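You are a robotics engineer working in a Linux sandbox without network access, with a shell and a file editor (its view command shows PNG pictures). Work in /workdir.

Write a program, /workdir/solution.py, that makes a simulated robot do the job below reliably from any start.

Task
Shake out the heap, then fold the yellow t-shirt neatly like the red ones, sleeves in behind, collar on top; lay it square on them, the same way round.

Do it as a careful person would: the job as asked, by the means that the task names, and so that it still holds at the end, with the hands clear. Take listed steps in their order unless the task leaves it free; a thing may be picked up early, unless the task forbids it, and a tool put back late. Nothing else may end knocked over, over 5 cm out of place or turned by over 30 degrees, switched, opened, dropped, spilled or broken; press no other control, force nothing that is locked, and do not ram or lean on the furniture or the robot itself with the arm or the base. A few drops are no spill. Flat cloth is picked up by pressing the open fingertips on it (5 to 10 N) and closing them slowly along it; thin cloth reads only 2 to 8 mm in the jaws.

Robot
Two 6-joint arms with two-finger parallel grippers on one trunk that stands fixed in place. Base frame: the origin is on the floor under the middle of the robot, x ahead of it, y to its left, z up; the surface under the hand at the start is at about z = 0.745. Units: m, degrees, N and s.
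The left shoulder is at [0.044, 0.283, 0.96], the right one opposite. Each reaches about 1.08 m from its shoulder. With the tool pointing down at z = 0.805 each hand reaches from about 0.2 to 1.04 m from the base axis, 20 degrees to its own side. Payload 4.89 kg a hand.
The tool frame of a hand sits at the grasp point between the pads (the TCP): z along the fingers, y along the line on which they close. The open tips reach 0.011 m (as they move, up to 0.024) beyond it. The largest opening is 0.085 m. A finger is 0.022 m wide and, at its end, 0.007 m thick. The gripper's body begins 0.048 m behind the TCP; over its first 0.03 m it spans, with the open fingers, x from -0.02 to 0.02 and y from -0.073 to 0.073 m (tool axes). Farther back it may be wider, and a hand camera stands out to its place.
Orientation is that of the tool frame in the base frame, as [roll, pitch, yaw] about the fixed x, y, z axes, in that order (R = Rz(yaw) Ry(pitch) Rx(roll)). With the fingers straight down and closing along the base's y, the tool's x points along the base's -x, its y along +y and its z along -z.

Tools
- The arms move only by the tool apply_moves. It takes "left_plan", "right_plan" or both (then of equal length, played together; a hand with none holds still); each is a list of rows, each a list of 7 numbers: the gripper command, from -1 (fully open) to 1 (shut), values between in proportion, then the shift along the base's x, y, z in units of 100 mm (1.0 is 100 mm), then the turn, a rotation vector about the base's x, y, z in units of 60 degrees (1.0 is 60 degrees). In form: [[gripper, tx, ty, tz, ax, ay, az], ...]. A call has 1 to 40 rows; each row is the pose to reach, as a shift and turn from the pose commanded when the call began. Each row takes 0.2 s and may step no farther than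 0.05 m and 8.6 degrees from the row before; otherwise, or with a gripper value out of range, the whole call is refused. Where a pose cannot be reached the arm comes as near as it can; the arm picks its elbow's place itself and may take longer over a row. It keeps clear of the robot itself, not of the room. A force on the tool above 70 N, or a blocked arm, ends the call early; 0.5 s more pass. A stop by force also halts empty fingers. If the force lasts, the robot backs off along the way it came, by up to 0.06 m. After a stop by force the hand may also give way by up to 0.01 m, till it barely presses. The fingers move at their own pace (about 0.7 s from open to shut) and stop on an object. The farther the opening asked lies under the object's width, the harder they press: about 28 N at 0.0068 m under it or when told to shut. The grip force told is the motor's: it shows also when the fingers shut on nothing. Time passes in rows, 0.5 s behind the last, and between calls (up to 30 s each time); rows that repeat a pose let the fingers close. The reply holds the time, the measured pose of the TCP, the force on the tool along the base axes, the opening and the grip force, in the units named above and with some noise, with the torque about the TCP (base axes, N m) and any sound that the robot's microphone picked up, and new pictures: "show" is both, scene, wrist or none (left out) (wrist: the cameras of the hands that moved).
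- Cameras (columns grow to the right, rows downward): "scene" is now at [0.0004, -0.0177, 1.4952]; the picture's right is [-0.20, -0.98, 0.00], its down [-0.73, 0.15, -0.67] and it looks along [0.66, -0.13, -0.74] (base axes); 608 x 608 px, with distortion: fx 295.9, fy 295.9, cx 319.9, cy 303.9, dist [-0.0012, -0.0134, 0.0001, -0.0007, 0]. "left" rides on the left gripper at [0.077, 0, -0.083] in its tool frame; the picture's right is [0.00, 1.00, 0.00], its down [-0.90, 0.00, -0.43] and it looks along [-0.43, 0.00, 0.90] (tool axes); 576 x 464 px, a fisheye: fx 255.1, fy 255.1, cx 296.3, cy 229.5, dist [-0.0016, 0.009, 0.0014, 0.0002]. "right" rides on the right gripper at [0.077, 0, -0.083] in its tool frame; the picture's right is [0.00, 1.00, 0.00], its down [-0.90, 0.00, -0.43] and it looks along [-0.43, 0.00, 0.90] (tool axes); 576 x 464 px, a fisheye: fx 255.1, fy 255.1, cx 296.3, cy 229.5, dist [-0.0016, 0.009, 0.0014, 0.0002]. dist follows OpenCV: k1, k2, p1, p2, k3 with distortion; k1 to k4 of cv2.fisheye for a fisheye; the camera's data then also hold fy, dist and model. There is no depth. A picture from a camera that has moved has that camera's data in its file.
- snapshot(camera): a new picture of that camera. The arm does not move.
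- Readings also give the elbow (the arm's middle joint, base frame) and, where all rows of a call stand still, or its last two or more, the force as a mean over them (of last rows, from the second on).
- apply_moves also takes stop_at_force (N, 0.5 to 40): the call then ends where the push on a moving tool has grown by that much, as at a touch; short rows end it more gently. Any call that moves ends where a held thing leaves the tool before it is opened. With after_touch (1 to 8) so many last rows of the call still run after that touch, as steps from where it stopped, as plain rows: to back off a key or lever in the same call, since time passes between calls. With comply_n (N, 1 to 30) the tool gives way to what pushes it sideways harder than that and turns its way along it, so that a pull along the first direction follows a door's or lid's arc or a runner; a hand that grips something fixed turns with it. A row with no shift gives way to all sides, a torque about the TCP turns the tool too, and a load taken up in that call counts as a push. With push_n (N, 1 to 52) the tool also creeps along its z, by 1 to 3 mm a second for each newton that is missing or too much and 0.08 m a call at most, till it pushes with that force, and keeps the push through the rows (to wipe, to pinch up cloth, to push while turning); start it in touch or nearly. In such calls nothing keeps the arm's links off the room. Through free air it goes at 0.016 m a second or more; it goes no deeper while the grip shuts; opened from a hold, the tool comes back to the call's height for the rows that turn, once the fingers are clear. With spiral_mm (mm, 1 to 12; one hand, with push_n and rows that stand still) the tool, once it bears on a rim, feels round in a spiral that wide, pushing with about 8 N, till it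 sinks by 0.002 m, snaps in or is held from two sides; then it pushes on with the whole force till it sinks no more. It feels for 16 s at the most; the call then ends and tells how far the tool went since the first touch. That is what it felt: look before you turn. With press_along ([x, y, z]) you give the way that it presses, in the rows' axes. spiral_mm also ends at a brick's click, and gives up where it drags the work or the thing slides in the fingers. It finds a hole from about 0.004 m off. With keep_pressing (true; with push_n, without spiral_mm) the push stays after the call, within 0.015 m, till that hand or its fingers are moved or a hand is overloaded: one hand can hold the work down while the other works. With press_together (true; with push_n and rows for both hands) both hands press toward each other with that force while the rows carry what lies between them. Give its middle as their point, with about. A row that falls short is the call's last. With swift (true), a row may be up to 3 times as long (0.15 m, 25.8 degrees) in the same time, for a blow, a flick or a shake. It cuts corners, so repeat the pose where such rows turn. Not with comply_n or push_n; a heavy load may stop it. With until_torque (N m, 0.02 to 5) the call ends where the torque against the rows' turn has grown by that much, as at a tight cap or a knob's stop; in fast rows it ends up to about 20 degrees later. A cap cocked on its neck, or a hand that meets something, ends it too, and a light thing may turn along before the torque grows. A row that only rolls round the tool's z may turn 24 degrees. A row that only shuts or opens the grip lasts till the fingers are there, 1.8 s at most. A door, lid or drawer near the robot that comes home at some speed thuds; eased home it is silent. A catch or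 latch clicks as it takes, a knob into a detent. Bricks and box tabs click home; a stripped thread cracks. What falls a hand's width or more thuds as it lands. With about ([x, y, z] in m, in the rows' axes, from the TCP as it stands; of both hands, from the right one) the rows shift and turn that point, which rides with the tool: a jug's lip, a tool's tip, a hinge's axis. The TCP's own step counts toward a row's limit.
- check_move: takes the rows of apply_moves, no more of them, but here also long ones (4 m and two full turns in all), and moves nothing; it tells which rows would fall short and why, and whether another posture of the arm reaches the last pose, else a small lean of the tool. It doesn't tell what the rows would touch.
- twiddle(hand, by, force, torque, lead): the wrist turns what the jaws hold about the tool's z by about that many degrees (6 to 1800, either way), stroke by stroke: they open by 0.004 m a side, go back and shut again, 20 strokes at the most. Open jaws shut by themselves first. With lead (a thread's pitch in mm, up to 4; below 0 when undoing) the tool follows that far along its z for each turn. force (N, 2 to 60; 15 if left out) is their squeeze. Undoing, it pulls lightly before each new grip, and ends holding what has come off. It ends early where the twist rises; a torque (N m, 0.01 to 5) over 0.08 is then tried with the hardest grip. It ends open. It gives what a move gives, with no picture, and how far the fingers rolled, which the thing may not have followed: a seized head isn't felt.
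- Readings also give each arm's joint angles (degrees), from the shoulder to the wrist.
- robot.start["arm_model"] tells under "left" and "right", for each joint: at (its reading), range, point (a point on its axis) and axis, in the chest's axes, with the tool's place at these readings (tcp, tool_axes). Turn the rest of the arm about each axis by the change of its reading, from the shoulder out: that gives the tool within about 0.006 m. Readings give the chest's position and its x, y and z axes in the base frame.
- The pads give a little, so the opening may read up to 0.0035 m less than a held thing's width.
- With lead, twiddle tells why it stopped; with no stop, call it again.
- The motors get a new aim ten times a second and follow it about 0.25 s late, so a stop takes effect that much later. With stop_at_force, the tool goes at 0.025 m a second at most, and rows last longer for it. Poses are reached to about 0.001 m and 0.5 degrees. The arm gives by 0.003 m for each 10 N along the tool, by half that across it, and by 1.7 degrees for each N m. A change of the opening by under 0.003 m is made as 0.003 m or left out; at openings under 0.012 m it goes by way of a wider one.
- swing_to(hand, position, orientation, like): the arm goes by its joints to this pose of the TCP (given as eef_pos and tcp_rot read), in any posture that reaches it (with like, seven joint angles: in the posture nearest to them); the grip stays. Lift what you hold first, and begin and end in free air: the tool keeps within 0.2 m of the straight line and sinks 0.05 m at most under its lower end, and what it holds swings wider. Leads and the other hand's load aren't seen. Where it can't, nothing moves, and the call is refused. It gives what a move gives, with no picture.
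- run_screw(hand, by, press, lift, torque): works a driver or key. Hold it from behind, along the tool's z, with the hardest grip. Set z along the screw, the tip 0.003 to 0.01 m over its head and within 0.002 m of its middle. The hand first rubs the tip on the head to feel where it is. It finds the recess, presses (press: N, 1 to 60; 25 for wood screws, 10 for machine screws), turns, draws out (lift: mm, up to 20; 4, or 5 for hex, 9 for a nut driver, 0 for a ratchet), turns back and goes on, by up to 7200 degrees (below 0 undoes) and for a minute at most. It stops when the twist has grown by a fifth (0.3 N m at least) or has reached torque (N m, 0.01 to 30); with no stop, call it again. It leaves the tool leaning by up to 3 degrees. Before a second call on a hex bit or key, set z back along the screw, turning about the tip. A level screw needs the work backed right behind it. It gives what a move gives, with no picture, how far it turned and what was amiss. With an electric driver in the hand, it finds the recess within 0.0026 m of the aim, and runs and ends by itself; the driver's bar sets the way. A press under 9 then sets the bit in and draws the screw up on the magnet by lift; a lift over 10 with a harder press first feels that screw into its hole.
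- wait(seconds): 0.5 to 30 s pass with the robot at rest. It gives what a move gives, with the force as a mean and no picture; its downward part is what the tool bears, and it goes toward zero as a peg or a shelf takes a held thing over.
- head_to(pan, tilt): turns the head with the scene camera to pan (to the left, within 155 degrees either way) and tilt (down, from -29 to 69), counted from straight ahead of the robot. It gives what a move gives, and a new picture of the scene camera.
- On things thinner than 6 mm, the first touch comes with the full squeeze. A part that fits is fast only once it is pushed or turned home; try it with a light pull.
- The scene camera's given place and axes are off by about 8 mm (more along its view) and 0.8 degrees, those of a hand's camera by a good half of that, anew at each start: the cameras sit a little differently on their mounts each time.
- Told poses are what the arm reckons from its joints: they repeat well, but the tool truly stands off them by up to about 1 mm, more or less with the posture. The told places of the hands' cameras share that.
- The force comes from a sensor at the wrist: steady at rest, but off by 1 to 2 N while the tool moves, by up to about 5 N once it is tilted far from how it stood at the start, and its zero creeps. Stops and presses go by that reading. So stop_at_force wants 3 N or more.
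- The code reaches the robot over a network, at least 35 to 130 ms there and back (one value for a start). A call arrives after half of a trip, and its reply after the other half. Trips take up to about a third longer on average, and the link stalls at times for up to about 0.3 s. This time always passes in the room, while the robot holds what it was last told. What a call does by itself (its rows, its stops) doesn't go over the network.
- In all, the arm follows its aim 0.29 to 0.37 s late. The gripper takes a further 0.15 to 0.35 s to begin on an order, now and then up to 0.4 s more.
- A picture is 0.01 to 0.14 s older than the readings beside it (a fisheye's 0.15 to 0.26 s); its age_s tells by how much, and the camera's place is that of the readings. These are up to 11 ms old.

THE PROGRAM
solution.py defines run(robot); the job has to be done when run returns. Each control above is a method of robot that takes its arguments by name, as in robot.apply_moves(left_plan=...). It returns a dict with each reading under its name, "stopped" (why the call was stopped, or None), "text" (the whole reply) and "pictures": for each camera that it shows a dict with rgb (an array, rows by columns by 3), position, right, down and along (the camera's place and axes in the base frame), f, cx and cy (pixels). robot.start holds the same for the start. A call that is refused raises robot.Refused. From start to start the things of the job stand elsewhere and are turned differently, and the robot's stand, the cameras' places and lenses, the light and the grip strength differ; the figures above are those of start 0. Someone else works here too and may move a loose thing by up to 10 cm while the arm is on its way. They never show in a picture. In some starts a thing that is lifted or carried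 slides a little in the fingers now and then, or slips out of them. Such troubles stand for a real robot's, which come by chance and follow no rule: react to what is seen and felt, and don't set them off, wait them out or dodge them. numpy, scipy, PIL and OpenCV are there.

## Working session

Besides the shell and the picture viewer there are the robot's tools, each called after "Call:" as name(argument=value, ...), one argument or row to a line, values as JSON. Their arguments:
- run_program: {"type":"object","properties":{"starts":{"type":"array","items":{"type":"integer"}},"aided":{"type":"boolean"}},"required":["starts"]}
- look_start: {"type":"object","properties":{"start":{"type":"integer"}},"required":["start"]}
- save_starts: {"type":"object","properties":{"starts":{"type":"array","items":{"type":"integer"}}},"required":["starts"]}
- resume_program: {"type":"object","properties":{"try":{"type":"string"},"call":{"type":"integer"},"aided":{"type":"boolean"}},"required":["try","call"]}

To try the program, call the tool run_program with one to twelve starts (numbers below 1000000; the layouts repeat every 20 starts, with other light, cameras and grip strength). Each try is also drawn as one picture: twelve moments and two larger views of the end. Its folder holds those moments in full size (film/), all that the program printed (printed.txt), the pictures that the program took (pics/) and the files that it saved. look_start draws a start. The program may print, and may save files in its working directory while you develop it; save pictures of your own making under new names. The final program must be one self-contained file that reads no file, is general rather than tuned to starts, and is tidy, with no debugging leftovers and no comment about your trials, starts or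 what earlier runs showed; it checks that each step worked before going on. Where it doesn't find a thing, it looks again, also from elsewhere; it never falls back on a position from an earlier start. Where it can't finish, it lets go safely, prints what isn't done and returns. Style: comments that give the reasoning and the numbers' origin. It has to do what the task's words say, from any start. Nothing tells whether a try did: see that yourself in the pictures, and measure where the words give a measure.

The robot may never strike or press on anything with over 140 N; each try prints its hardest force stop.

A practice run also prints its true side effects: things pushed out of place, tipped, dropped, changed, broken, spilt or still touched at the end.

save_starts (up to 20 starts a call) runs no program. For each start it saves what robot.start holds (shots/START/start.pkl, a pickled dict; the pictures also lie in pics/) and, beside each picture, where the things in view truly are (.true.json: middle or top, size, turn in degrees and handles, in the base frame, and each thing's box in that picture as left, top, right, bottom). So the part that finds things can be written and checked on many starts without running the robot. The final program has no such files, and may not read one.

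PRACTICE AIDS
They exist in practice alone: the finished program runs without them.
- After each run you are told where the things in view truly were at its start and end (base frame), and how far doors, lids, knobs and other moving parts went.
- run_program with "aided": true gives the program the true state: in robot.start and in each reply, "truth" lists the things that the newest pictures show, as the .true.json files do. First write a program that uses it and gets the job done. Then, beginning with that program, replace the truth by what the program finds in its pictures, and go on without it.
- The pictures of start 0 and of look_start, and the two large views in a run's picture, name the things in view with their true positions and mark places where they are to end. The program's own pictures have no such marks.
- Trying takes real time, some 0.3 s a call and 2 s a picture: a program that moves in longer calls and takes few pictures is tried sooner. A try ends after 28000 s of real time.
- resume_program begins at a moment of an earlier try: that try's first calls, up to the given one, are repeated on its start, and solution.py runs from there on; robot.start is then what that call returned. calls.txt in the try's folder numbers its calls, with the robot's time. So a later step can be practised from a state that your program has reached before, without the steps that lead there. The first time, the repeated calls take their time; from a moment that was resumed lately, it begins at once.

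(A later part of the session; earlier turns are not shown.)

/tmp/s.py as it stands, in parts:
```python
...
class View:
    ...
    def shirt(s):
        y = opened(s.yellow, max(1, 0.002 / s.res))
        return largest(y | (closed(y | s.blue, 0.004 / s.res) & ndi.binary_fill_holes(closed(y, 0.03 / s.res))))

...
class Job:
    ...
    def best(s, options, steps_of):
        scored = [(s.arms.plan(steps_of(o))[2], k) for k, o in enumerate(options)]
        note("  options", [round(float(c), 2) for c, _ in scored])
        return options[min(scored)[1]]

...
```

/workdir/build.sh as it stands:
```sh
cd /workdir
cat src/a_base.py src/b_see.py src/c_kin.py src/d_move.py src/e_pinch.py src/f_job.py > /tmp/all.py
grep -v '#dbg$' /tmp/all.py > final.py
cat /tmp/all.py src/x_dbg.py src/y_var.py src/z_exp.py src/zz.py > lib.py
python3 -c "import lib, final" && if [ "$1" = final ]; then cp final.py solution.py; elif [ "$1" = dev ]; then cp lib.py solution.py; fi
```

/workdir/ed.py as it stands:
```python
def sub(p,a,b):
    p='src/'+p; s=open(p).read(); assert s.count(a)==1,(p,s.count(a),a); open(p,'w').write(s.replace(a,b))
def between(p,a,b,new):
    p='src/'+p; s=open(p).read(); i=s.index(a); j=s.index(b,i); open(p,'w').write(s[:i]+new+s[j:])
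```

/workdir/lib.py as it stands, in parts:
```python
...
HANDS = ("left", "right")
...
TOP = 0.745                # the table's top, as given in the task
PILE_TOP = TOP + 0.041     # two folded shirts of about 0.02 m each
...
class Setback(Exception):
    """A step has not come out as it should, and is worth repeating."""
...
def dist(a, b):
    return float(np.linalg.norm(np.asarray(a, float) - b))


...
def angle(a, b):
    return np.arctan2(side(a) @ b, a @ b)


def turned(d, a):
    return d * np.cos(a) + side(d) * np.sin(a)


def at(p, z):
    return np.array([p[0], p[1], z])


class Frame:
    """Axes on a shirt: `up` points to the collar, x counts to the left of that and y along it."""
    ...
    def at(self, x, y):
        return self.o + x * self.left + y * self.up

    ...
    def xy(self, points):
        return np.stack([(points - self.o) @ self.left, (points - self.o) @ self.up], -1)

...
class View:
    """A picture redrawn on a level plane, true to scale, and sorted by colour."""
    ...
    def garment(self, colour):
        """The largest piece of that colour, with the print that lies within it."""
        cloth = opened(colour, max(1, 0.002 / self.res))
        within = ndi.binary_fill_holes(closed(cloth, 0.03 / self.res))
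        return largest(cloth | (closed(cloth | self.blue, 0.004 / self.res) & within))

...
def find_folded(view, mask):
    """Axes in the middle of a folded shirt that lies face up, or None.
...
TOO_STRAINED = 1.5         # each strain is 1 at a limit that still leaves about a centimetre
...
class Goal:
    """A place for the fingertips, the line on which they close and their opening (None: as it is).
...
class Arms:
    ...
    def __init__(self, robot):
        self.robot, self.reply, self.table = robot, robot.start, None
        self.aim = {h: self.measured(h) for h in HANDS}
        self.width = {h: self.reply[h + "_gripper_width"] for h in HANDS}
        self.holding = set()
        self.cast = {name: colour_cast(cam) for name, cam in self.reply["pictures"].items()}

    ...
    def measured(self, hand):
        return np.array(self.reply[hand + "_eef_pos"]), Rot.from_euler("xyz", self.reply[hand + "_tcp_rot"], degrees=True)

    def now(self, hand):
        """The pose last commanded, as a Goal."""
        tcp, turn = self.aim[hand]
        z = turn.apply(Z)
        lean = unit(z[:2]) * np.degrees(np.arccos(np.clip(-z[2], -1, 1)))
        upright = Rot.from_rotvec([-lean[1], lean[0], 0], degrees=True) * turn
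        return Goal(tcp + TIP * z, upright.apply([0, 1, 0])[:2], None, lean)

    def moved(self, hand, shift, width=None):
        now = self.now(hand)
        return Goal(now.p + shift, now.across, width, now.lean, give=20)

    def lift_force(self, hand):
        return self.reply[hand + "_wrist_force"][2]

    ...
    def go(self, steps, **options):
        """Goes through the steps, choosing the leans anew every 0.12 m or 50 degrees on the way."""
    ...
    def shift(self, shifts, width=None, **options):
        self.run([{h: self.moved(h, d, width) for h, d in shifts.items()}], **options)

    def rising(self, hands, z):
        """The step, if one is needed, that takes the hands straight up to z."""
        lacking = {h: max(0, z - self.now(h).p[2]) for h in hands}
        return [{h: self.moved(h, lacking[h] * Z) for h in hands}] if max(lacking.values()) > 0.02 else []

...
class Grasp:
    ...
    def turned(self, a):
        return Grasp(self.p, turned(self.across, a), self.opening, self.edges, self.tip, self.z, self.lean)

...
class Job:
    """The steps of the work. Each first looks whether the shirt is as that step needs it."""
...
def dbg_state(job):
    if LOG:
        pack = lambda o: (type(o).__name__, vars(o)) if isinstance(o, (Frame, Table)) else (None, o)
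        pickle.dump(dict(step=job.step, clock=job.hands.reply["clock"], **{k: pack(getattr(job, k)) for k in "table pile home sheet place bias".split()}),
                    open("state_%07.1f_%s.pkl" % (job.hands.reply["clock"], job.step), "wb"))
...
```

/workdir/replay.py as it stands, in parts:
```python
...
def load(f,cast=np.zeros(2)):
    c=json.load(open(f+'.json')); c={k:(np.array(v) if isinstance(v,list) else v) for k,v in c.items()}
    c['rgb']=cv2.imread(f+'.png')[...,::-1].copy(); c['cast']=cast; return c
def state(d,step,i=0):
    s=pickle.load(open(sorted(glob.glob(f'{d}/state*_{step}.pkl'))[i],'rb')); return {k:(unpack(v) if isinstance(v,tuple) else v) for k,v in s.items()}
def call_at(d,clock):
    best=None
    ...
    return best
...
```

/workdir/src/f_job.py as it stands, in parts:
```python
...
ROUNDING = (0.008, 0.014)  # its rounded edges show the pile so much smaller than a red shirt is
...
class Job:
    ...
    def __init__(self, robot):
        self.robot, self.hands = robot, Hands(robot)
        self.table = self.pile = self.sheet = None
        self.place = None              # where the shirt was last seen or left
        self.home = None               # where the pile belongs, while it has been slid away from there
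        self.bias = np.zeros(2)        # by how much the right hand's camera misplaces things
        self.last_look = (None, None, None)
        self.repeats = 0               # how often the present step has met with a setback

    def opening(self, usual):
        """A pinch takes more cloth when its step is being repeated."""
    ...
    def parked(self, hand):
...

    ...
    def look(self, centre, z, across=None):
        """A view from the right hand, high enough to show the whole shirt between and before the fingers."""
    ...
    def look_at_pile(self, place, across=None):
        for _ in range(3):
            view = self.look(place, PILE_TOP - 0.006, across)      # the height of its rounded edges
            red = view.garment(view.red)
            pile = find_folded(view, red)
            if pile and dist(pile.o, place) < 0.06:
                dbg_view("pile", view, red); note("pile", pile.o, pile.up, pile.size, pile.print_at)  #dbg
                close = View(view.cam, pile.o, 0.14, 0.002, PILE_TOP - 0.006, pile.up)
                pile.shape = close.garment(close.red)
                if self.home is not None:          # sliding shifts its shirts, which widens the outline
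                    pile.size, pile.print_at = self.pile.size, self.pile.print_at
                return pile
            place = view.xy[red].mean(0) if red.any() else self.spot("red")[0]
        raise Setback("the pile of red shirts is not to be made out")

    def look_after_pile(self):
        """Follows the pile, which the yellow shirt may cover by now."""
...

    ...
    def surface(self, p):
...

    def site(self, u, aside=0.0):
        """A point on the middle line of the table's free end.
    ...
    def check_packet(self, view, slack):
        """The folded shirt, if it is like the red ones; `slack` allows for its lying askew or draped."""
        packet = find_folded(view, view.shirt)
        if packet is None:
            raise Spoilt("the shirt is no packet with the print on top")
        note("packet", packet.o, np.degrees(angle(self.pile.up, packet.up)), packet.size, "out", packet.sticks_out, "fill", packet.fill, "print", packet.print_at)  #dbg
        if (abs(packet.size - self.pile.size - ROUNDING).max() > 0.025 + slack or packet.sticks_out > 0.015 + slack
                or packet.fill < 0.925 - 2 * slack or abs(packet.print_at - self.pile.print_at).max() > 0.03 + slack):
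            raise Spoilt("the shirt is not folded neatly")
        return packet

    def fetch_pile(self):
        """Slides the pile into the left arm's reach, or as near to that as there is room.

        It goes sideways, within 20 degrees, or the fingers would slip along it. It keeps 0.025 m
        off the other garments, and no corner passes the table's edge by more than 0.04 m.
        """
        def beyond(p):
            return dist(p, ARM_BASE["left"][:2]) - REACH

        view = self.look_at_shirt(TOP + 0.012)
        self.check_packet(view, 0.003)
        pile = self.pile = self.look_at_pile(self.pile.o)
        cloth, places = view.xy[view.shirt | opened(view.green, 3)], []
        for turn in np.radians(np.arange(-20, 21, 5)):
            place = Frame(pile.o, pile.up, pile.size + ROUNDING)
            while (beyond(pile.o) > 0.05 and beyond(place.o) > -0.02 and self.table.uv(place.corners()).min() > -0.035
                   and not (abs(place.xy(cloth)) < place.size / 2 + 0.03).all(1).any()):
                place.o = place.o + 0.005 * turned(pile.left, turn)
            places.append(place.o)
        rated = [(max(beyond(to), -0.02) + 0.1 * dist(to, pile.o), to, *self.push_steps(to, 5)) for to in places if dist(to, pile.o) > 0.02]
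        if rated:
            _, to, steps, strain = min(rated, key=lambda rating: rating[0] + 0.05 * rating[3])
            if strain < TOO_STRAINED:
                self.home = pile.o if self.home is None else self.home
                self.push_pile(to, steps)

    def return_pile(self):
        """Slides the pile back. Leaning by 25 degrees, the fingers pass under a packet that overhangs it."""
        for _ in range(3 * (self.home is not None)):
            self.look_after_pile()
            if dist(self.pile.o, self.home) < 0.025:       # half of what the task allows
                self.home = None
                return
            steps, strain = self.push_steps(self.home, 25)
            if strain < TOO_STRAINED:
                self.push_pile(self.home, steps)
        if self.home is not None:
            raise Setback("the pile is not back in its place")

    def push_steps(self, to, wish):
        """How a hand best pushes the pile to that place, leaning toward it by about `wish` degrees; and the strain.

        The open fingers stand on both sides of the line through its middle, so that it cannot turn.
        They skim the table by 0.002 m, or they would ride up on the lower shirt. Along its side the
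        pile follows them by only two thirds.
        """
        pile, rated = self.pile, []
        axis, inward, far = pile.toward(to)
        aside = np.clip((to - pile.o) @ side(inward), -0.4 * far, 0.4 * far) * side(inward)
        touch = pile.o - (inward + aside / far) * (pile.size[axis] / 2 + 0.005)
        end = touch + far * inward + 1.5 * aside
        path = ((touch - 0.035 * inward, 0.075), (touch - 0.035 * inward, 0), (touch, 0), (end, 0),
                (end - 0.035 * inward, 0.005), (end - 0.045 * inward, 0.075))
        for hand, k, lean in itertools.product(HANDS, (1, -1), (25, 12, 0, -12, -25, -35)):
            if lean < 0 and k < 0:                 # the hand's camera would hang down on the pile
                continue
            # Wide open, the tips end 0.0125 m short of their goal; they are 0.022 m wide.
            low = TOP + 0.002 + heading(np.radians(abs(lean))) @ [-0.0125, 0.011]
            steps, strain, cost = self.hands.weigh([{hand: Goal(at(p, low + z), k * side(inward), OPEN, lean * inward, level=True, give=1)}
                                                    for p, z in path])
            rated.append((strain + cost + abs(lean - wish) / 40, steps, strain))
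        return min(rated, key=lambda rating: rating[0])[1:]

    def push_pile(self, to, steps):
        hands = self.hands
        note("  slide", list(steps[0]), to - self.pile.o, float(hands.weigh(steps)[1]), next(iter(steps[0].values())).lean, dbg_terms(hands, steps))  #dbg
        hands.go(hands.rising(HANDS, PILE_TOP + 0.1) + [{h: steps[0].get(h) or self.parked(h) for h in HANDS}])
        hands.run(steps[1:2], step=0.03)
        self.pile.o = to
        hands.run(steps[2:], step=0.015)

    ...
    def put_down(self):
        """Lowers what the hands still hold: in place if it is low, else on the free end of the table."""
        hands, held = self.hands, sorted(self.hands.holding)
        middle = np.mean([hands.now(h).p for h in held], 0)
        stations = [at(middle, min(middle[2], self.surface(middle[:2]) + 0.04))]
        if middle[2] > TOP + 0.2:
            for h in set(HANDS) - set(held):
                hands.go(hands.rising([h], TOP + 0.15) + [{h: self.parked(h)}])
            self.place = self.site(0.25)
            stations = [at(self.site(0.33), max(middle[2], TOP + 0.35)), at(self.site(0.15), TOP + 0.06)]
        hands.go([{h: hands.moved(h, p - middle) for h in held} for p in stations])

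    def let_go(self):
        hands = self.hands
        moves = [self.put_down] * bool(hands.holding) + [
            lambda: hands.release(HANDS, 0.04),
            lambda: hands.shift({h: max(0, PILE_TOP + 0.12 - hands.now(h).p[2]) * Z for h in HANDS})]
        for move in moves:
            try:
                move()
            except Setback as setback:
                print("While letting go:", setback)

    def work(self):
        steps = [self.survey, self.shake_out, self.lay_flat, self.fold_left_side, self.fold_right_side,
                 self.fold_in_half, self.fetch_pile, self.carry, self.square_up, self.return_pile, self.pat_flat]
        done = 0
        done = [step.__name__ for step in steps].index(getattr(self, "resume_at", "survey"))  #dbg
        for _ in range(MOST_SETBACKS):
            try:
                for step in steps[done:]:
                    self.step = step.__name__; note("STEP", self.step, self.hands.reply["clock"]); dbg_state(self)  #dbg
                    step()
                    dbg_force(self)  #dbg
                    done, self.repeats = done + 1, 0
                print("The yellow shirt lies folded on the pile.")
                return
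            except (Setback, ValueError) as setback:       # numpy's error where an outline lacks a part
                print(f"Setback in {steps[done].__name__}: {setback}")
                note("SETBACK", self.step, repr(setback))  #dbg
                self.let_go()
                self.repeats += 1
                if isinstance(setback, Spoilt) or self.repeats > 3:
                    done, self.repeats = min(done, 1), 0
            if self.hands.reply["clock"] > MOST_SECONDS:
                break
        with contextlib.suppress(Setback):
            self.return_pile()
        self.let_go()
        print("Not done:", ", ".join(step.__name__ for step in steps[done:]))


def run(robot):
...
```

View /workdir/v/a.jpg

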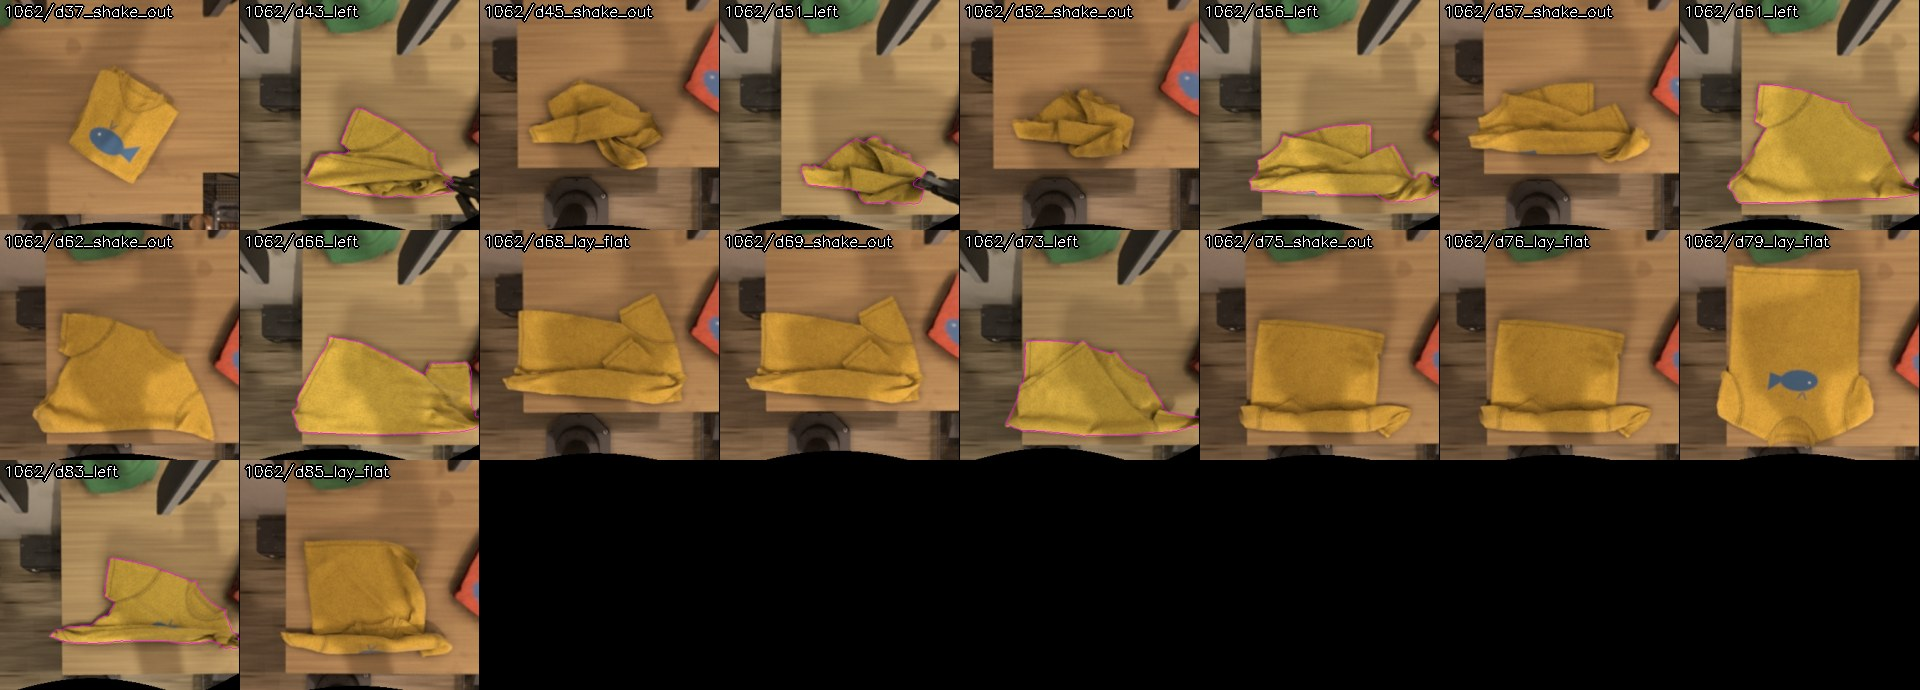

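```bash
cd /workdir && mkdir -p old/src11 && cp src/*.py old/src11/ && python3 - <<'E'
from ed import *
between('f_job.py','''                close = View(view.cam, pile.o, 0.14''','''                return pile
''','''                if self.home is not None:          # sliding shifts its shirts; the print shows where the top one lies
                    pile.o = pile.at(*np.clip(pile.print_at - self.pile.print_at, -0.015, 0.015))
                    pile.size, pile.print_at = self.pile.size, self.pile.print_at
                close = View(view.cam, pile.o, 0.15, 0.002, PILE_TOP - 0.006, pile.up)
                pile.shape = close.garment(close.red)
''')
between('f_job.py','''    def return_pile(self):''','''    def push_steps(self''','''    def return_pile(self):
        """Slides the pile back. Leaning by 25 degrees, the fingers pass under a packet that overhangs it."""
        if self.home is None:
            return
        for _ in range(3):
            view = self.look_after_pile()
            if dist(self.pile.o, self.home) < 0.025:       # half of what the task allows
                return
            was, before = Frame(self.pile.o, self.pile.up), find_folded(view, view.shirt)
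            steps, strain = self.push_steps(self.home, 25)
            if strain > TOO_STRAINED:
                break
            self.push_pile(self.home, steps)
            view = self.look(self.home, PILE_TOP + 0.015)
            after = find_folded(view, view.shirt)
            if before and after and dist(before.o, was.o) < 0.05:      # the packet hides the pile, but rides with it
                self.pile.o, self.pile.up = after.at(*before.xy(was.o)), turned(was.up, angle(before.up, after.up))
        raise Setback("the pile is not back in its place")

''')
sub('f_job.py','''        hands.run(steps[1:2], step=0.03)
''','''        hands.run(steps[1:2], stop_at_force=12)
        if hands.reply["stopped"]:
            raise Setback("the fingers have not come down beside the pile")
''')
sub('f_job.py','''        self.home = None               # where the pile belongs, while it has been slid away from there
''','''        self.home = None               # where the pile belongs, once it has been slid
''')
sub('f_job.py','''        self.repeats = 0               # how often the present step has met with a setback
''','''        self.repeats = 0               # how often the present step has met with a setback
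        self.restarts = 0              # how often the shirt has been shaken out anew
''')
sub('f_job.py','''        if (abs(packet.size - self.pile.size - ROUNDING).max() > 0.025 + slack or packet.sticks_out > 0.015 + slack
                or packet.fill < 0.925 - 2 * slack or''','''        # Size and sticking out are the task's measures. How fully it fills its rectangle is not, so that is eased.
        if (abs(packet.size - self.pile.size - ROUNDING).max() > 0.025 + slack or packet.sticks_out > 0.015 + slack
                or packet.fill < 0.925 - 2 * slack - 0.01 * self.restarts
                or''')
sub('f_job.py','''                    done, self.repeats = min(done, 1), 0
''','''                    self.restarts += done > 1
                    done, self.repeats = min(done, 1), 0
''')
between('f_job.py','''        middle = np.mean([hands.now(h).p for h in held], 0)''','''    def let_go(self):''','''        tips = {h: hands.now(h).p for h in held}
        if min(p[2] for p in tips.values()) < TOP + 0.2:
            hands.shift({h: min(0, self.surface(p[:2]) + 0.04 - p[2]) * Z for h, p in tips.items()})
            return
        for h in set(HANDS) - set(held):
            hands.go(hands.rising([h], TOP + 0.15) + [{h: self.parked(h)}])
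        self.place, middle = self.site(0.25), np.mean(list(tips.values()), 0)
        stations = at(self.site(0.33), max(middle[2], TOP + 0.35)), at(self.site(0.15), TOP + 0.06)
        hands.go([{h: hands.moved(h, p - middle) for h in held} for p in stations])

''')
E
sh build.sh none; ls *.py; ls runs/049_start1062 runs/049_start1062/pics | head -120 | tr '\n' ' '; cat runs/049_start1062/calls.txt | sed -n '66,92p' | cut -c1-150
```

```text
carry.py
col.py
dry.py
dry2.py
e.py
ed.py
fin.py
final.py
g1.py
geo.py
h2.py
h3.py
hemset.py
hemtest.py
last.py
leanstat.py
lib.py
m1.py
mont.py
neck.py
necktest.py
obl.py
pinches.py
reds.py
replay.py
seq.py
sh_aim.py
sh_stat.py
sizes.py
slidegeo.py
solution.py
t1.py
t2.py
t3.py
t9.py
thin.py
tops.py
tt.py
runs/049_start1062: calls.txt d01_pile.png d02_pile.png d03_shake_out.png d04_aim.png d05_left.png d06_aim.png d07_left.png d08_shake_out.png d09_lay_flat.png d10_aim.png d11_aim.png d12_lay_flat.png d13_fold_left_side.png d14_fold_left_side.png d15_aim.png d16_aim.png d17_fold_left_side.png d18_fold_right_side.png d19_aim.png d20_aim.png d21_fold_right_side.png d22_fold_in_half.png d23_aim.png d24_aim.png d25_hem.png d26_hem.png d27_fetch_pile.png d28_pile.png d29_carry.png d30_pile.png d31_aim.png d32_aim.png d33_stack.png d34_stack.png d35_stack.png d36_stack.png d37_shake_out.png d38_aim.png d39_left.png d40_left.png d41_left.png d42_aim.png d43_left.png d44_aim.png d45_shake_out.png d46_aim.png d47_left.png d48_left.png d49_left.png d50_aim.png d51_left.png d52_shake_out.png d53_aim.png d54_left.png d55_aim.png d56_left.png d57_shake_out.png d58_aim.png d59_left.png d60_aim.png d61_left.png d62_shake_out.png d63_aim.png d64_left.png d65_aim.png d66_left.png d67_aim.png d68_lay_flat.png d69_shake_out.png d70_aim.png d71_left.png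 d72_aim.png d73_left.png d74_aim.png d75_shake_out.png d76_lay_flat.png d77_aim.png d78_aim.png d79_lay_flat.png d80_aim.png d81_left.png d82_aim.png d83_left.png d84_aim.png d85_lay_flat.png d86_aim.png d87_aim.png film film.png log.txt pics printed.txt solution.py state_00000.0_survey.pkl state_00013.3_shake_out.pkl state_00073.5_lay_flat.pkl state_00103.6_fold_left_side.pkl state_00125.9_fold_right_side.pkl state_00150.5_fold_in_half.pkl state_00172.6_fetch_pile.pkl state_00192.4_carry.pkl state_00223.0_square_up.pkl state_00228.2_return_pile.pkl state_00241.7_pat_flat.pkl state_00277.6_shake_out.pkl state_00675.2_lay_flat.pkl state_00684.8_shake_out.pkl state_00765.2_lay_flat.pkl  runs/049_start1062/pics: 000_left.json 000_left.png 000_right.json 000_right.png 000_scene.json 000_scene.png 001_left.json 001_left.png 66 182.4 s apply_moves
67 185.7 s apply_moves
68 187.7 s apply_moves
69 192.4 s apply_moves
70 196.7 s apply_moves
71 198.9 s apply_moves
72 202.7 s apply_moves
73 203.8 s apply_moves
74 205.9 s apply_moves
75 207.4 s apply_moves
76 208.2 s apply_moves
77 210.5 s apply_moves
78 215.1 s apply_moves
79 219.6 s apply_moves
80 221.1 s apply_moves
81 223.0 s apply_moves
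82 228.2 s apply_moves
83 232.0 s apply_moves
84 233.3 s apply_moves
85 238.2 s apply_moves
86 241.7 s apply_moves
87 244.7 s apply_moves
88 246.7 s apply_moves
89 249.6 s apply_moves
90 251.5 s apply_moves
91 254.2 s apply_moves
92 256.1 s apply_moves
```

```bash
cd /workdir && cat replay.py; echo ----; cat dry2.py | head -60; ls runs/049_start1062/pics | grep json | tr '\n' ' '; cat runs/049_start1062/pics/086_right.json
```

```text
import sys,glob,re,ast,pickle,json
from lib import *
def unpack(cv):
    c,v=cv
    if c: o=object.__new__(globals()[c]); vars(o).update(v); return o
    return v
def load(f,cast=np.zeros(2)):
    c=json.load(open(f+'.json')); c={k:(np.array(v) if isinstance(v,list) else v) for k,v in c.items()}
    c['rgb']=cv2.imread(f+'.png')[...,::-1].copy(); c['cast']=cast; return c
def state(d,step,i=0):
    s=pickle.load(open(sorted(glob.glob(f'{d}/state*_{step}.pkl'))[i],'rb')); return {k:(unpack(v) if isinstance(v,tuple) else v) for k,v in s.items()}
def call_at(d,clock):
    best=None
    for l in open(d+'/calls.txt'):
        m=re.match(r'\s*(\d+)\D+?([\d.]+) s',l) or re.match(r'\s*(\d+).*?(\d+\.\d+)',l)
        if m and float(m.group(2))<=clock+0.06: best=int(m.group(1))
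    return best
def cam_at(d,clock,hand='right',after=False):
    n=call_at(d,clock); fs=sorted(glob.glob(f'{d}/pics/*_{hand}.png'))
    num=lambda f:int(f.split('/')[-1].split('_')[0])
    f=[f for f in fs if num(f)>n][0] if after else [f for f in fs if num(f)<=n][-1]
    return load(f[:-4],colour_cast(load(f'{d}/pics/000_{hand}')))
def view_at(d,step,z=TOP+0.003):
    s=state(d,step); ref=cv2.imread(sorted(glob.glob(f'{d}/d*_{step}.png'))[0])[...,::-1].astype(float); cast=colour_cast(load(f'{d}/pics/000_right')); best=(1e9,)
    for f in sorted(glob.glob(d+'/pics/*_right.png')):
        if json.load(open(f[:-4]+'.json'))['position'][2]<1.15: continue
        cam=load(f[:-4],cast); cam['position']=cam['position']-at(s['bias'],0)
        v=View(cam,s['place'],0.42,0.002,z,s['table'].u); e=abs(v.rgb-ref).mean()
        if e<best[0]: best=(e,v)
    return s,best[1]
----
from dry import *
def one(l):
    s=job(l); T=s.table; H=s.hands
    nearer = np.clip(dist(s.site(0.4, -0.12), ARM_BASE["left"][:2]) - REACH + 0.015, 0, 0.05)
    out=[l,round(nearer,3)]
    for k in (1,-1):
      for gap in (0.44,0.52):
        held=lambda u,h: abreast(s.site(u,-0.01),T.v,gap,TOP+h,{'left':k*T.u,'right':T.v})
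        out.append([round(H.weigh([held(*q)])[1],1) for q in ((.28,.40),(.28,.44),(.4-nearer,.42),(.38-nearer,.36))])
    return out
for l in sorted(Ls): print(*[np.array(x).tolist() for x in one(l)])
000_left.json 000_right.json 000_scene.json 001_left.json 001_right.json 002_left.json 002_right.json 004_left.json 004_right.json 005_left.json 005_right.json 007_right.json 019_left.json 021_left.json 035_left.json 037_left.json 037_right.json 039_left.json 039_right.json 054_left.json 054_right.json 056_left.json 056_right.json 066_left.json 066_right.json 068_left.json 068_right.json 077_left.json 077_right.json 079_left.json 079_right.json 084_left.json 084_right.json 089_left.json 089_right.json 091_left.json 091_right.json 096_left.json 096_right.json 097_left.json 097_right.json 098_left.json 098_right.json 110_left.json 110_right.json 115_left.json 115_right.json 133_left.json 133_right.json 136_left.json 136_right.json 137_right.json 147_left.json 150_left.json 154_left.json 155_left.json 167_left.json 168_left.json 180_left.json 180_right.json 182_left.json 182_right.json 183_right.json 192_left.json 195_left.json 199_left.json 200_left.json 211_left.json 213_left.json 213_right.json 214_left.json 214_right.json 215_right.json 223_left.json 224_left.json 235_left.json 237_left.json 237_right.json 238_left.json 238_right.json 239_right.json 249_left.json 250_left.json 261_left.json 263_left.json 263_right.json 264_right.json 273_left.json 275_left.json 284_left.json 285_left.json 297_left.json 297_right.json 298_left.json 298_right.json 301_left.json 301_right.json 302_right.json 312_left.json 313_left.json 323_left.json 324_left.json 334_left.json 334_right.json 335_left.json 335_right.json 346_left.json 346_right.json 347_right.json 356_left.json 357_left.json 368_left.json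 369_left.json 381_left.json 381_right.json 382_left.json 382_right.json cat: runs/049_start1062/pics/086_right.json: No such file or directory
```

```bash
cd /workdir && cat > echo.py <<'E'
"""Replays a try's pictures from a step on, with a robot that echoes what it is told."""
from replay import *
import lib
class Fake:
    Refused=KeyError
    def __init__(s,d,clock):
        s.d=d; n=call_at(d,clock)
        # picture numbers count pictures, not calls: find the first by the order of the log
        s.nums=sorted({int(f.split('/')[-1][:3]) for f in glob.glob(d+'/pics/*.png')})
        s.pose={'left':(np.array([.6,.2,1.1]),Rot.from_euler('xyz',[180,0,180],degrees=True)),'right':(np.array([.6,-.2,1.1]),Rot.from_euler('xyz',[180,0,180],degrees=True))}
        s.w={h:.085 for h in HANDS}; s.clock=clock
        s.start=s.reply({n:load(f'{d}/pics/000_{n}') for n in('scene','left','right')})
    def reply(s,pics):
        r=dict(clock=s.clock,stopped=None,text='',pictures=pics)
        for h in HANDS: r.update({h+'_eef_pos':s.pose[h][0].tolist(),h+'_tcp_rot':s.pose[h][1].as_euler('xyz',degrees=True).tolist(),h+'_gripper_width':max(s.w[h],.005),h+'_wrist_force':[0,0,6*(s.pose[h][0][2]<.78)]})
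        return r
    def apply_moves(s,show=None,**k):
        for h in HANDS:
            if h+'_plan' in k:
                r=np.array(k[h+'_plan'][-1]); s.pose[h]=(s.pose[h][0]+r[1:4]/10,Rot.from_rotvec(r[4:]*60,degrees=True)*s.pose[h][1]); s.w[h]=(1-r[0])/2*.085
        pics={}
        if show:
            n=s.nums.pop(0); pics={f.split('_')[-1][:-4]:load(f[:-4]) for f in glob.glob(f'{s.d}/pics/{n:03d}_*.png')}
        return s.reply(pics)
def first_pic(d,st,step):
    ref=cv2.imread(sorted(glob.glob(f'{d}/d*_{step}.png'))[0])[...,::-1].astype(float); best=(1e9,)
    for f in sorted(glob.glob(d+'/pics/*_right.png'))[:40]:
        cam=load(f[:-4])
        if cam['position'][2]<1.15: continue
        cam['position']=cam['position']-at(st['bias'],0)
        e=abs(View(cam,st['place'],0.42,0.002,TOP+.012,st['table'].u).rgb-ref).mean()
        if e<best[0]: best=(e,int(f.split('/')[-1][:3]))
    return best[1]
def quiet(*a):
    if re.match('packet|tracked|  off|pile|  slide|  landing',str(a[0])): print(*[np.round(x,3).tolist() if isinstance(x,(np.ndarray,float)) else x for x in a])
lib.note=quiet
for n in sys.argv[2:]:
    d=f'runs/{sys.argv[1]}_start{n}'; st=state(d,'fetch_pile'); print('==',n)
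    R=Fake(d,st['clock']); k=first_pic(d,st,'fetch_pile'); R.nums=[m for m in R.nums if m>=k]
    J=Job(R)
    for a in 'table pile home sheet place bias'.split(): setattr(J,a,st[a])
    J.hands.table=J.table
    try:
        for step in 'fetch_pile carry square_up return_pile pat_flat'.split():
            J.step=step; getattr(J,step)()
    except Setback as e: print('SETBACK',J.step,e)
    for z in (0.1,0.4):
        J.hands.go([{h:Goal(at(J.site(.25,v),TOP+zz),J.table.u) for h,v,zz in(('left',-.1,z-0.098),('right',.1,z+.15))}]); J.hands.holding=set(HANDS); J.let_go()
    print([J.hands.now(h).p.round(3) for h in HANDS])
E
time python3 echo.py 049 1062 1077 1076 1078 1075 2>&1 | cut -c1-150
```

```text
== 1062
packet [0.767, -0.136] 29.165 [0.215, 0.229] out 0.002 fill 0.982 print [0.004, -0.04]
pile [0.662, -0.529] [0.891, -0.453] [0.209, 0.233] [0.01, -0.059]
  slide ['right'] [0.015, 0.124] 0.0 [0.0, 0.0] {}
packet [0.767, -0.136] 28.39 [0.214, 0.228] out 0.002 fill 0.983 print [0.005, -0.04]
pile [0.672, -0.4] [0.891, -0.454] [0.209, 0.232] [0.009, -0.059]
  landing [0.0, 0.0] 0.0 slant 30.0
tracked [0.672, -0.401] [0.891, -0.454]
packet [0.672, -0.394] 0.103 [0.224, 0.237] out 0.006 fill 0.965 print [-0.004, -0.058]
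  off 0.013 [0.006, -0.003]
tracked [0.672, -0.401] [0.891, -0.454]
  slide ['right'] [-0.01, -0.128] 0.0 [-11.345, -22.278] {}
tracked [0.651, -0.518] [0.847, -0.532]
tracked [0.651, -0.518] [0.847, -0.532]
packet [0.651, -0.509] 0.036 [0.224, 0.239] out 0.005 fill 0.961 print [-0.003, -0.057]
  off 0.015 [0.008, -0.005]
[array([ 0.544, -0.027,  0.906]), array([ 0.542, -0.227,  0.929])]
== 1077
packet [0.768, -0.196] 6.05 [0.201, 0.237] out 0.002 fill 0.981 print [-0.001, -0.057]
pile [0.633, -0.633] [0.999, -0.04] [0.208, 0.232] [0.009, -0.059]
  slide ['right'] [-0.064, 0.2] 0.0 [0.0, 0.0] {}
packet [0.77, -0.192] 4.253 [0.202, 0.237] out 0.002 fill 0.982 print [-0.002, -0.057]
pile [0.55, -0.429] [0.999, -0.047] [0.209, 0.23] [0.008, -0.059]
  landing [0.0, 0.0] 0.0 slant 0.0
tracked [0.549, -0.433] [0.999, -0.047]
packet [0.556, -0.436] 1.19 [0.207, 0.245] out 0.003 fill 0.979 print [0.003, -0.07]
  off 0.015 [-0.003, 0.006]
tracked [0.549, -0.433] [0.999, -0.047]
  slide ['right'] [0.084, -0.2] 0.0 [-1.175, -24.972] {}
tracked [0.606, -0.628] [0.991, -0.135]
  slide ['right'] [0.027, -0.005] 0.0 [11.89, -1.624] {}
tracked [0.607, -0.628] [0.984, -0.179]
  slide ['right'] [0.026, -0.005] 0.0 [11.806, -2.149] {}
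SETBACK return_pile the pile is not back in its place
[array([ 0.546, -0.104,  0.906]), array([ 0.546, -0.304,  0.929])]
== 1076
packet [0.791, -0.007] -15.569 [0.211, 0.23] out 0.002 fill 0.988 print [0.007, -0.05]
pile [0.969, -0.353] [0.461, 0.887] [0.21, 0.229] [0.005, -0.057]
  slide ['right'] [-0.061, 0.066] 0.651 [31.057, -16.138] {'rroll': (0.7, 2)}
packet [0.79, -0.005] -15.754 [0.211, 0.231] out 0.002 fill 0.986 print [0.007, -0.05]
pile [0.889, -0.281] [0.423, 0.906] [0.221, 0.228] [0.013, -0.058]
  landing [0.0, 0.0] 0.0 slant 0.0
tracked [0.884, -0.274] [0.423, 0.906]
packet [0.9, -0.281] 2.031 [0.218, 0.229] out 0.012 fill 0.95 print [0.014, -0.057]
  off 0.026 [-0.018, 0.001]
SETBACK square_up the cloth is not where it was
[array([ 0.542, -0.05 ,  0.906]), array([ 0.684, -0.191,  0.929])]
== 1078
packet [0.771, -0.013] 22.012 [0.204, 0.239] out 0.006 fill 0.948 print [0.011, -0.037]
pile [0.937, -0.381] [0.899, 0.438] [0.21, 0.232] [0.01, -0.058]
  slide ['right'] [-0.069, 0.116] 0.0 [15.315, -31.471] {}
packet [0.77, -0.011] 21.503 [0.204, 0.239] out 0.006 fill 0.947 print [0.011, -0.037]
pile [0.848, -0.253] [0.881, 0.473] [0.227, 0.232] [0.016, -0.059]
  landing [0.0, 0.0] -0.0 slant 0.0
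tracked [0.85, -0.242] [0.881, 0.473]
packet [0.859, -0.252] -0.802 [0.21, 0.239] out 0.007 fill 0.945 print [0.011, -0.049]
  off 0.014 [-0.012, 0.003]
tracked [0.85, -0.242] [0.881, 0.473]
  slide ['right'] [0.087, -0.139] 0.0 [11.832, -22.023] {}
tracked [0.919, -0.377] [0.928, 0.372]
tracked [0.92, -0.375] [0.928, 0.372]
packet [0.928, -0.387] -1.682 [0.207, 0.237] out 0.009 fill 0.963 print [0.006, -0.044]
  off 0.019 [-0.014, 0.003]
[array([ 0.551, -0.062,  0.906]), array([ 0.692, -0.204,  0.929])]
== 1075
packet [0.807, -0.176] 16.204 [0.206, 0.226] out 0.004 fill 0.979 print [0.011, -0.046]
pile [0.682, -0.622] [0.961, -0.276] [0.201, 0.223] [0.009, -0.057]
  slide ['right'] [-0.016, 0.224] 0.0 [-3.316, -11.533] {}
packet [0.812, -0.174] 16.032 [0.206, 0.228] out 0.005 fill 0.978 print [0.011, -0.047]
pile [0.65, -0.381] [0.96, -0.278] [0.203, 0.223] [0.009, -0.057]
  landing [0.0, 0.0] -0.0 slant 10.0
tracked [0.652, -0.382] [0.96, -0.278]
packet [0.663, -0.379] 0.791 [0.208, 0.224] out 0.015 fill 0.973 print [0.003, -0.064]
  off 0.012 [0.006, 0.01]
tracked [0.652, -0.382] [0.96, -0.278]
  slide ['right'] [0.03, -0.24] 0.0 [-6.962, -24.011] {}
tracked [0.664, -0.613] [0.929, -0.369]
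tracked [0.664, -0.613] [0.929, -0.369]
packet [0.675, -0.613] 1.083 [0.208, 0.225] out 0.014 fill 0.973 print [0.004, -0.063]
  off 0.012 [0.005, 0.01]
[array([ 0.601, -0.062,  0.906]), array([ 0.597, -0.262,  0.929])]
real	0m26.740s
user	0m26.094s
sys	0m1.032s
```

```bash
cd /workdir && python3 - <<'E'
from ed import *
sub('f_job.py','''    def push_steps(self, to, wish):''','''    def push_steps(self, to, wish, follows):''')
sub('f_job.py','''They skim the table by 0.002 m, or they would ride up on the lower shirt. Along its side the
        pile follows them by only two thirds.''','''They skim the table by 0.002 m, or they would ride up on the lower shirt. Along its side the
        pile `follows` them by only a share: 0.8 when bare, 0.6 under the packet.''')
sub('f_job.py','end = touch + far * inward + 1.5 * aside','end = touch + far * inward + aside / follows')
sub('f_job.py','*self.push_steps(to, 5))','*self.push_steps(to, 5, 0.8))')
sub('f_job.py','self.push_steps(self.home, 25)','self.push_steps(self.home, 25, 0.6)')
sub('f_job.py','''< 0.025:       # half of what the task allows''','''< 0.03:        # the task allows 0.05 m, for either of its shirts''')
E
sh build.sh final && python3 echo.py 049 1077 1063 2>&1 | cut -c1-150 | tail -24; grep -n "dbg\|note(" solution.py | head; awk 'length>140' solution.py | wc -l; wc -l solution.py; sed -n '/def fetch_pile/,/def carry/p' solution.py
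```

```text
tracked [0.549, -0.433] [0.999, -0.047]
  slide ['right'] [0.084, -0.2] 0.0 [-1.175, -24.972] {}
tracked [0.606, -0.628] [0.991, -0.135]
tracked [0.606, -0.628] [0.991, -0.135]
packet [0.613, -0.632] -1.329 [0.205, 0.245] out 0.002 fill 0.982 print [0.002, -0.07]
  off 0.016 [-0.002, 0.007]
[array([ 0.546, -0.104,  0.906]), array([ 0.546, -0.304,  0.929])]
== 1063
packet [0.769, -0.172] -20.736 [0.199, 0.23] out 0.005 fill 0.986 print [0.01, -0.052]
pile [0.625, -0.587] [0.897, 0.442] [0.203, 0.225] [0.008, -0.058]
  slide ['right'] [-0.091, 0.15] 0.0 [-0.0, 0.0] {}
packet [0.771, -0.17] -21.579 [0.2, 0.231] out 0.005 fill 0.985 print [0.009, -0.052]
pile [0.522, -0.439] [0.889, 0.458] [0.204, 0.223] [0.006, -0.057]
  landing [0.0, 0.0] -0.0 slant 0.0
tracked [0.532, -0.436] [0.901, 0.434]
packet [0.533, -0.435] 1.206 [0.198, 0.231] out 0.011 fill 0.978 print [0.008, -0.057]
  off 0.007 [0.001, 0.001]
tracked [0.532, -0.436] [0.901, 0.434]
  slide ['right'] [0.093, -0.151] 0.0 [10.862, -22.517] {}
tracked [0.616, -0.586] [0.95, 0.312]
tracked [0.616, -0.586] [0.95, 0.312]
packet [0.616, -0.587] 1.638 [0.198, 0.23] out 0.01 fill 0.982 print [0.009, -0.057]
  off 0.006 [-0.001, -0.001]
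[array([ 0.548, -0.061,  0.906]), array([ 0.548, -0.261,  0.929])]
1
1581 solution.py
    def fetch_pile(self):
        """Slides the pile into the left arm's reach, or as near to that as there is room.

        It goes sideways, within 20 degrees, or the fingers would slip along it. It keeps 0.025 m
        off the other garments, and no corner passes the table's edge by more than 0.04 m.
        """
        def beyond(p):
            return dist(p, ARM_BASE["left"][:2]) - REACH

        view = self.look_at_shirt(TOP + 0.012)
        self.check_packet(view, 0.003)
        pile = self.pile = self.look_at_pile(self.pile.o)
        cloth, places = view.xy[view.shirt | opened(view.green, 3)], []
        for turn in np.radians(np.arange(-20, 21, 5)):
            place = Frame(pile.o, pile.up, pile.size + ROUNDING)
            while (beyond(pile.o) > 0.05 and beyond(place.o) > -0.02 and self.table.uv(place.corners()).min() > -0.035
                   and not (abs(place.xy(cloth)) < place.size / 2 + 0.03).all(1).any()):
                place.o = place.o + 0.005 * turned(pile.left, turn)
            places.append(place.o)
        rated = [(max(beyond(to), -0.02) + 0.1 * dist(to, pile.o), to, *self.push_steps(to, 5, 0.8)) for to in places if dist(to, pile.o) > 0.02]
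        if rated:
            _, to, steps, strain = min(rated, key=lambda rating: rating[0] + 0.05 * rating[3])
            if strain < TOO_STRAINED:
                self.home = pile.o if self.home is None else self.home
                self.push_pile(to, steps)

    def return_pile(self):
        """Slides the pile back. Leaning by 25 degrees, the fingers pass under a packet that overhangs it."""
        if self.home is None:
            return
        for _ in range(3):
            view = self.look_after_pile()
            if dist(self.pile.o, self.home) < 0.03:        # the task allows 0.05 m, for either of its shirts
                return
            was, before = Frame(self.pile.o, self.pile.up), find_folded(view, view.shirt)
            steps, strain = self.push_steps(self.home, 25, 0.6)
            if strain > TOO_STRAINED:
                break
            self.push_pile(self.home, steps)
            view = self.look(self.home, PILE_TOP + 0.015)
            after = find_folded(view, view.shirt)
            if before and after and dist(before.o, was.o) < 0.05:      # the packet hides the pile, but rides with it
                self.pile.o, self.pile.up = after.at(*before.xy(was.o)), turned(was.up, angle(before.up, after.up))
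        raise Setback("the pile is not back in its place")

    def push_steps(self, to, wish, follows):
        """How a hand best pushes the pile to that place, leaning toward it by about `wish` degrees; and the strain.

        The open fingers stand on both sides of the line through its middle, so that it cannot turn.
        They skim the table by 0.002 m, or they would ride up on the lower shirt. Along its side the
        pile `follows` them by only a share: 0.8 when bare, 0.6 under the packet.
        """
        pile, rated = self.pile, []
        axis, inward, far = pile.toward(to)
        aside = np.clip((to - pile.o) @ side(inward), -0.4 * far, 0.4 * far) * side(inward)
        touch = pile.o - (inward + aside / far) * (pile.size[axis] / 2 + 0.005)
        end = touch + far * inward + aside / follows
        path = ((touch - 0.035 * inward, 0.075), (touch - 0.035 * inward, 0), (touch, 0), (end, 0),
                (end - 0.035 * inward, 0.005), (end - 0.045 * inward, 0.075))
        for hand, k, lean in itertools.product(HANDS, (1, -1), (25, 12, 0, -12, -25, -35)):
            if lean < 0 and k < 0:                 # the hand's camera would hang down on the pile
                continue
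            # Wide open, the tips end 0.0125 m short of their goal; they are 0.022 m wide.
            low = TOP + 0.002 + heading(np.radians(abs(lean))) @ [-0.0125, 0.011]
            steps, strain, cost = self.hands.weigh([{hand: Goal(at(p, low + z), k * side(inward), OPEN, lean * inward, level=True, give=1)}
                                                    for p, z in path])
            rated.append((strain + cost + abs(lean - wish) / 40, steps, strain))
        return min(rated, key=lambda rating: rating[0])[1:]

    def push_pile(self, to, steps):
        hands = self.hands
        hands.go(hands.rising(HANDS, PILE_TOP + 0.1) + [{h: steps[0].get(h) or self.parked(h) for h in HANDS}])
        hands.run(steps[1:2], stop_at_force=12)
        if hands.reply["stopped"]:
            raise Setback("the fingers have not come down beside the pile")
        self.pile.o = to
        hands.run(steps[2:], step=0.015)

    def carry(self):
```

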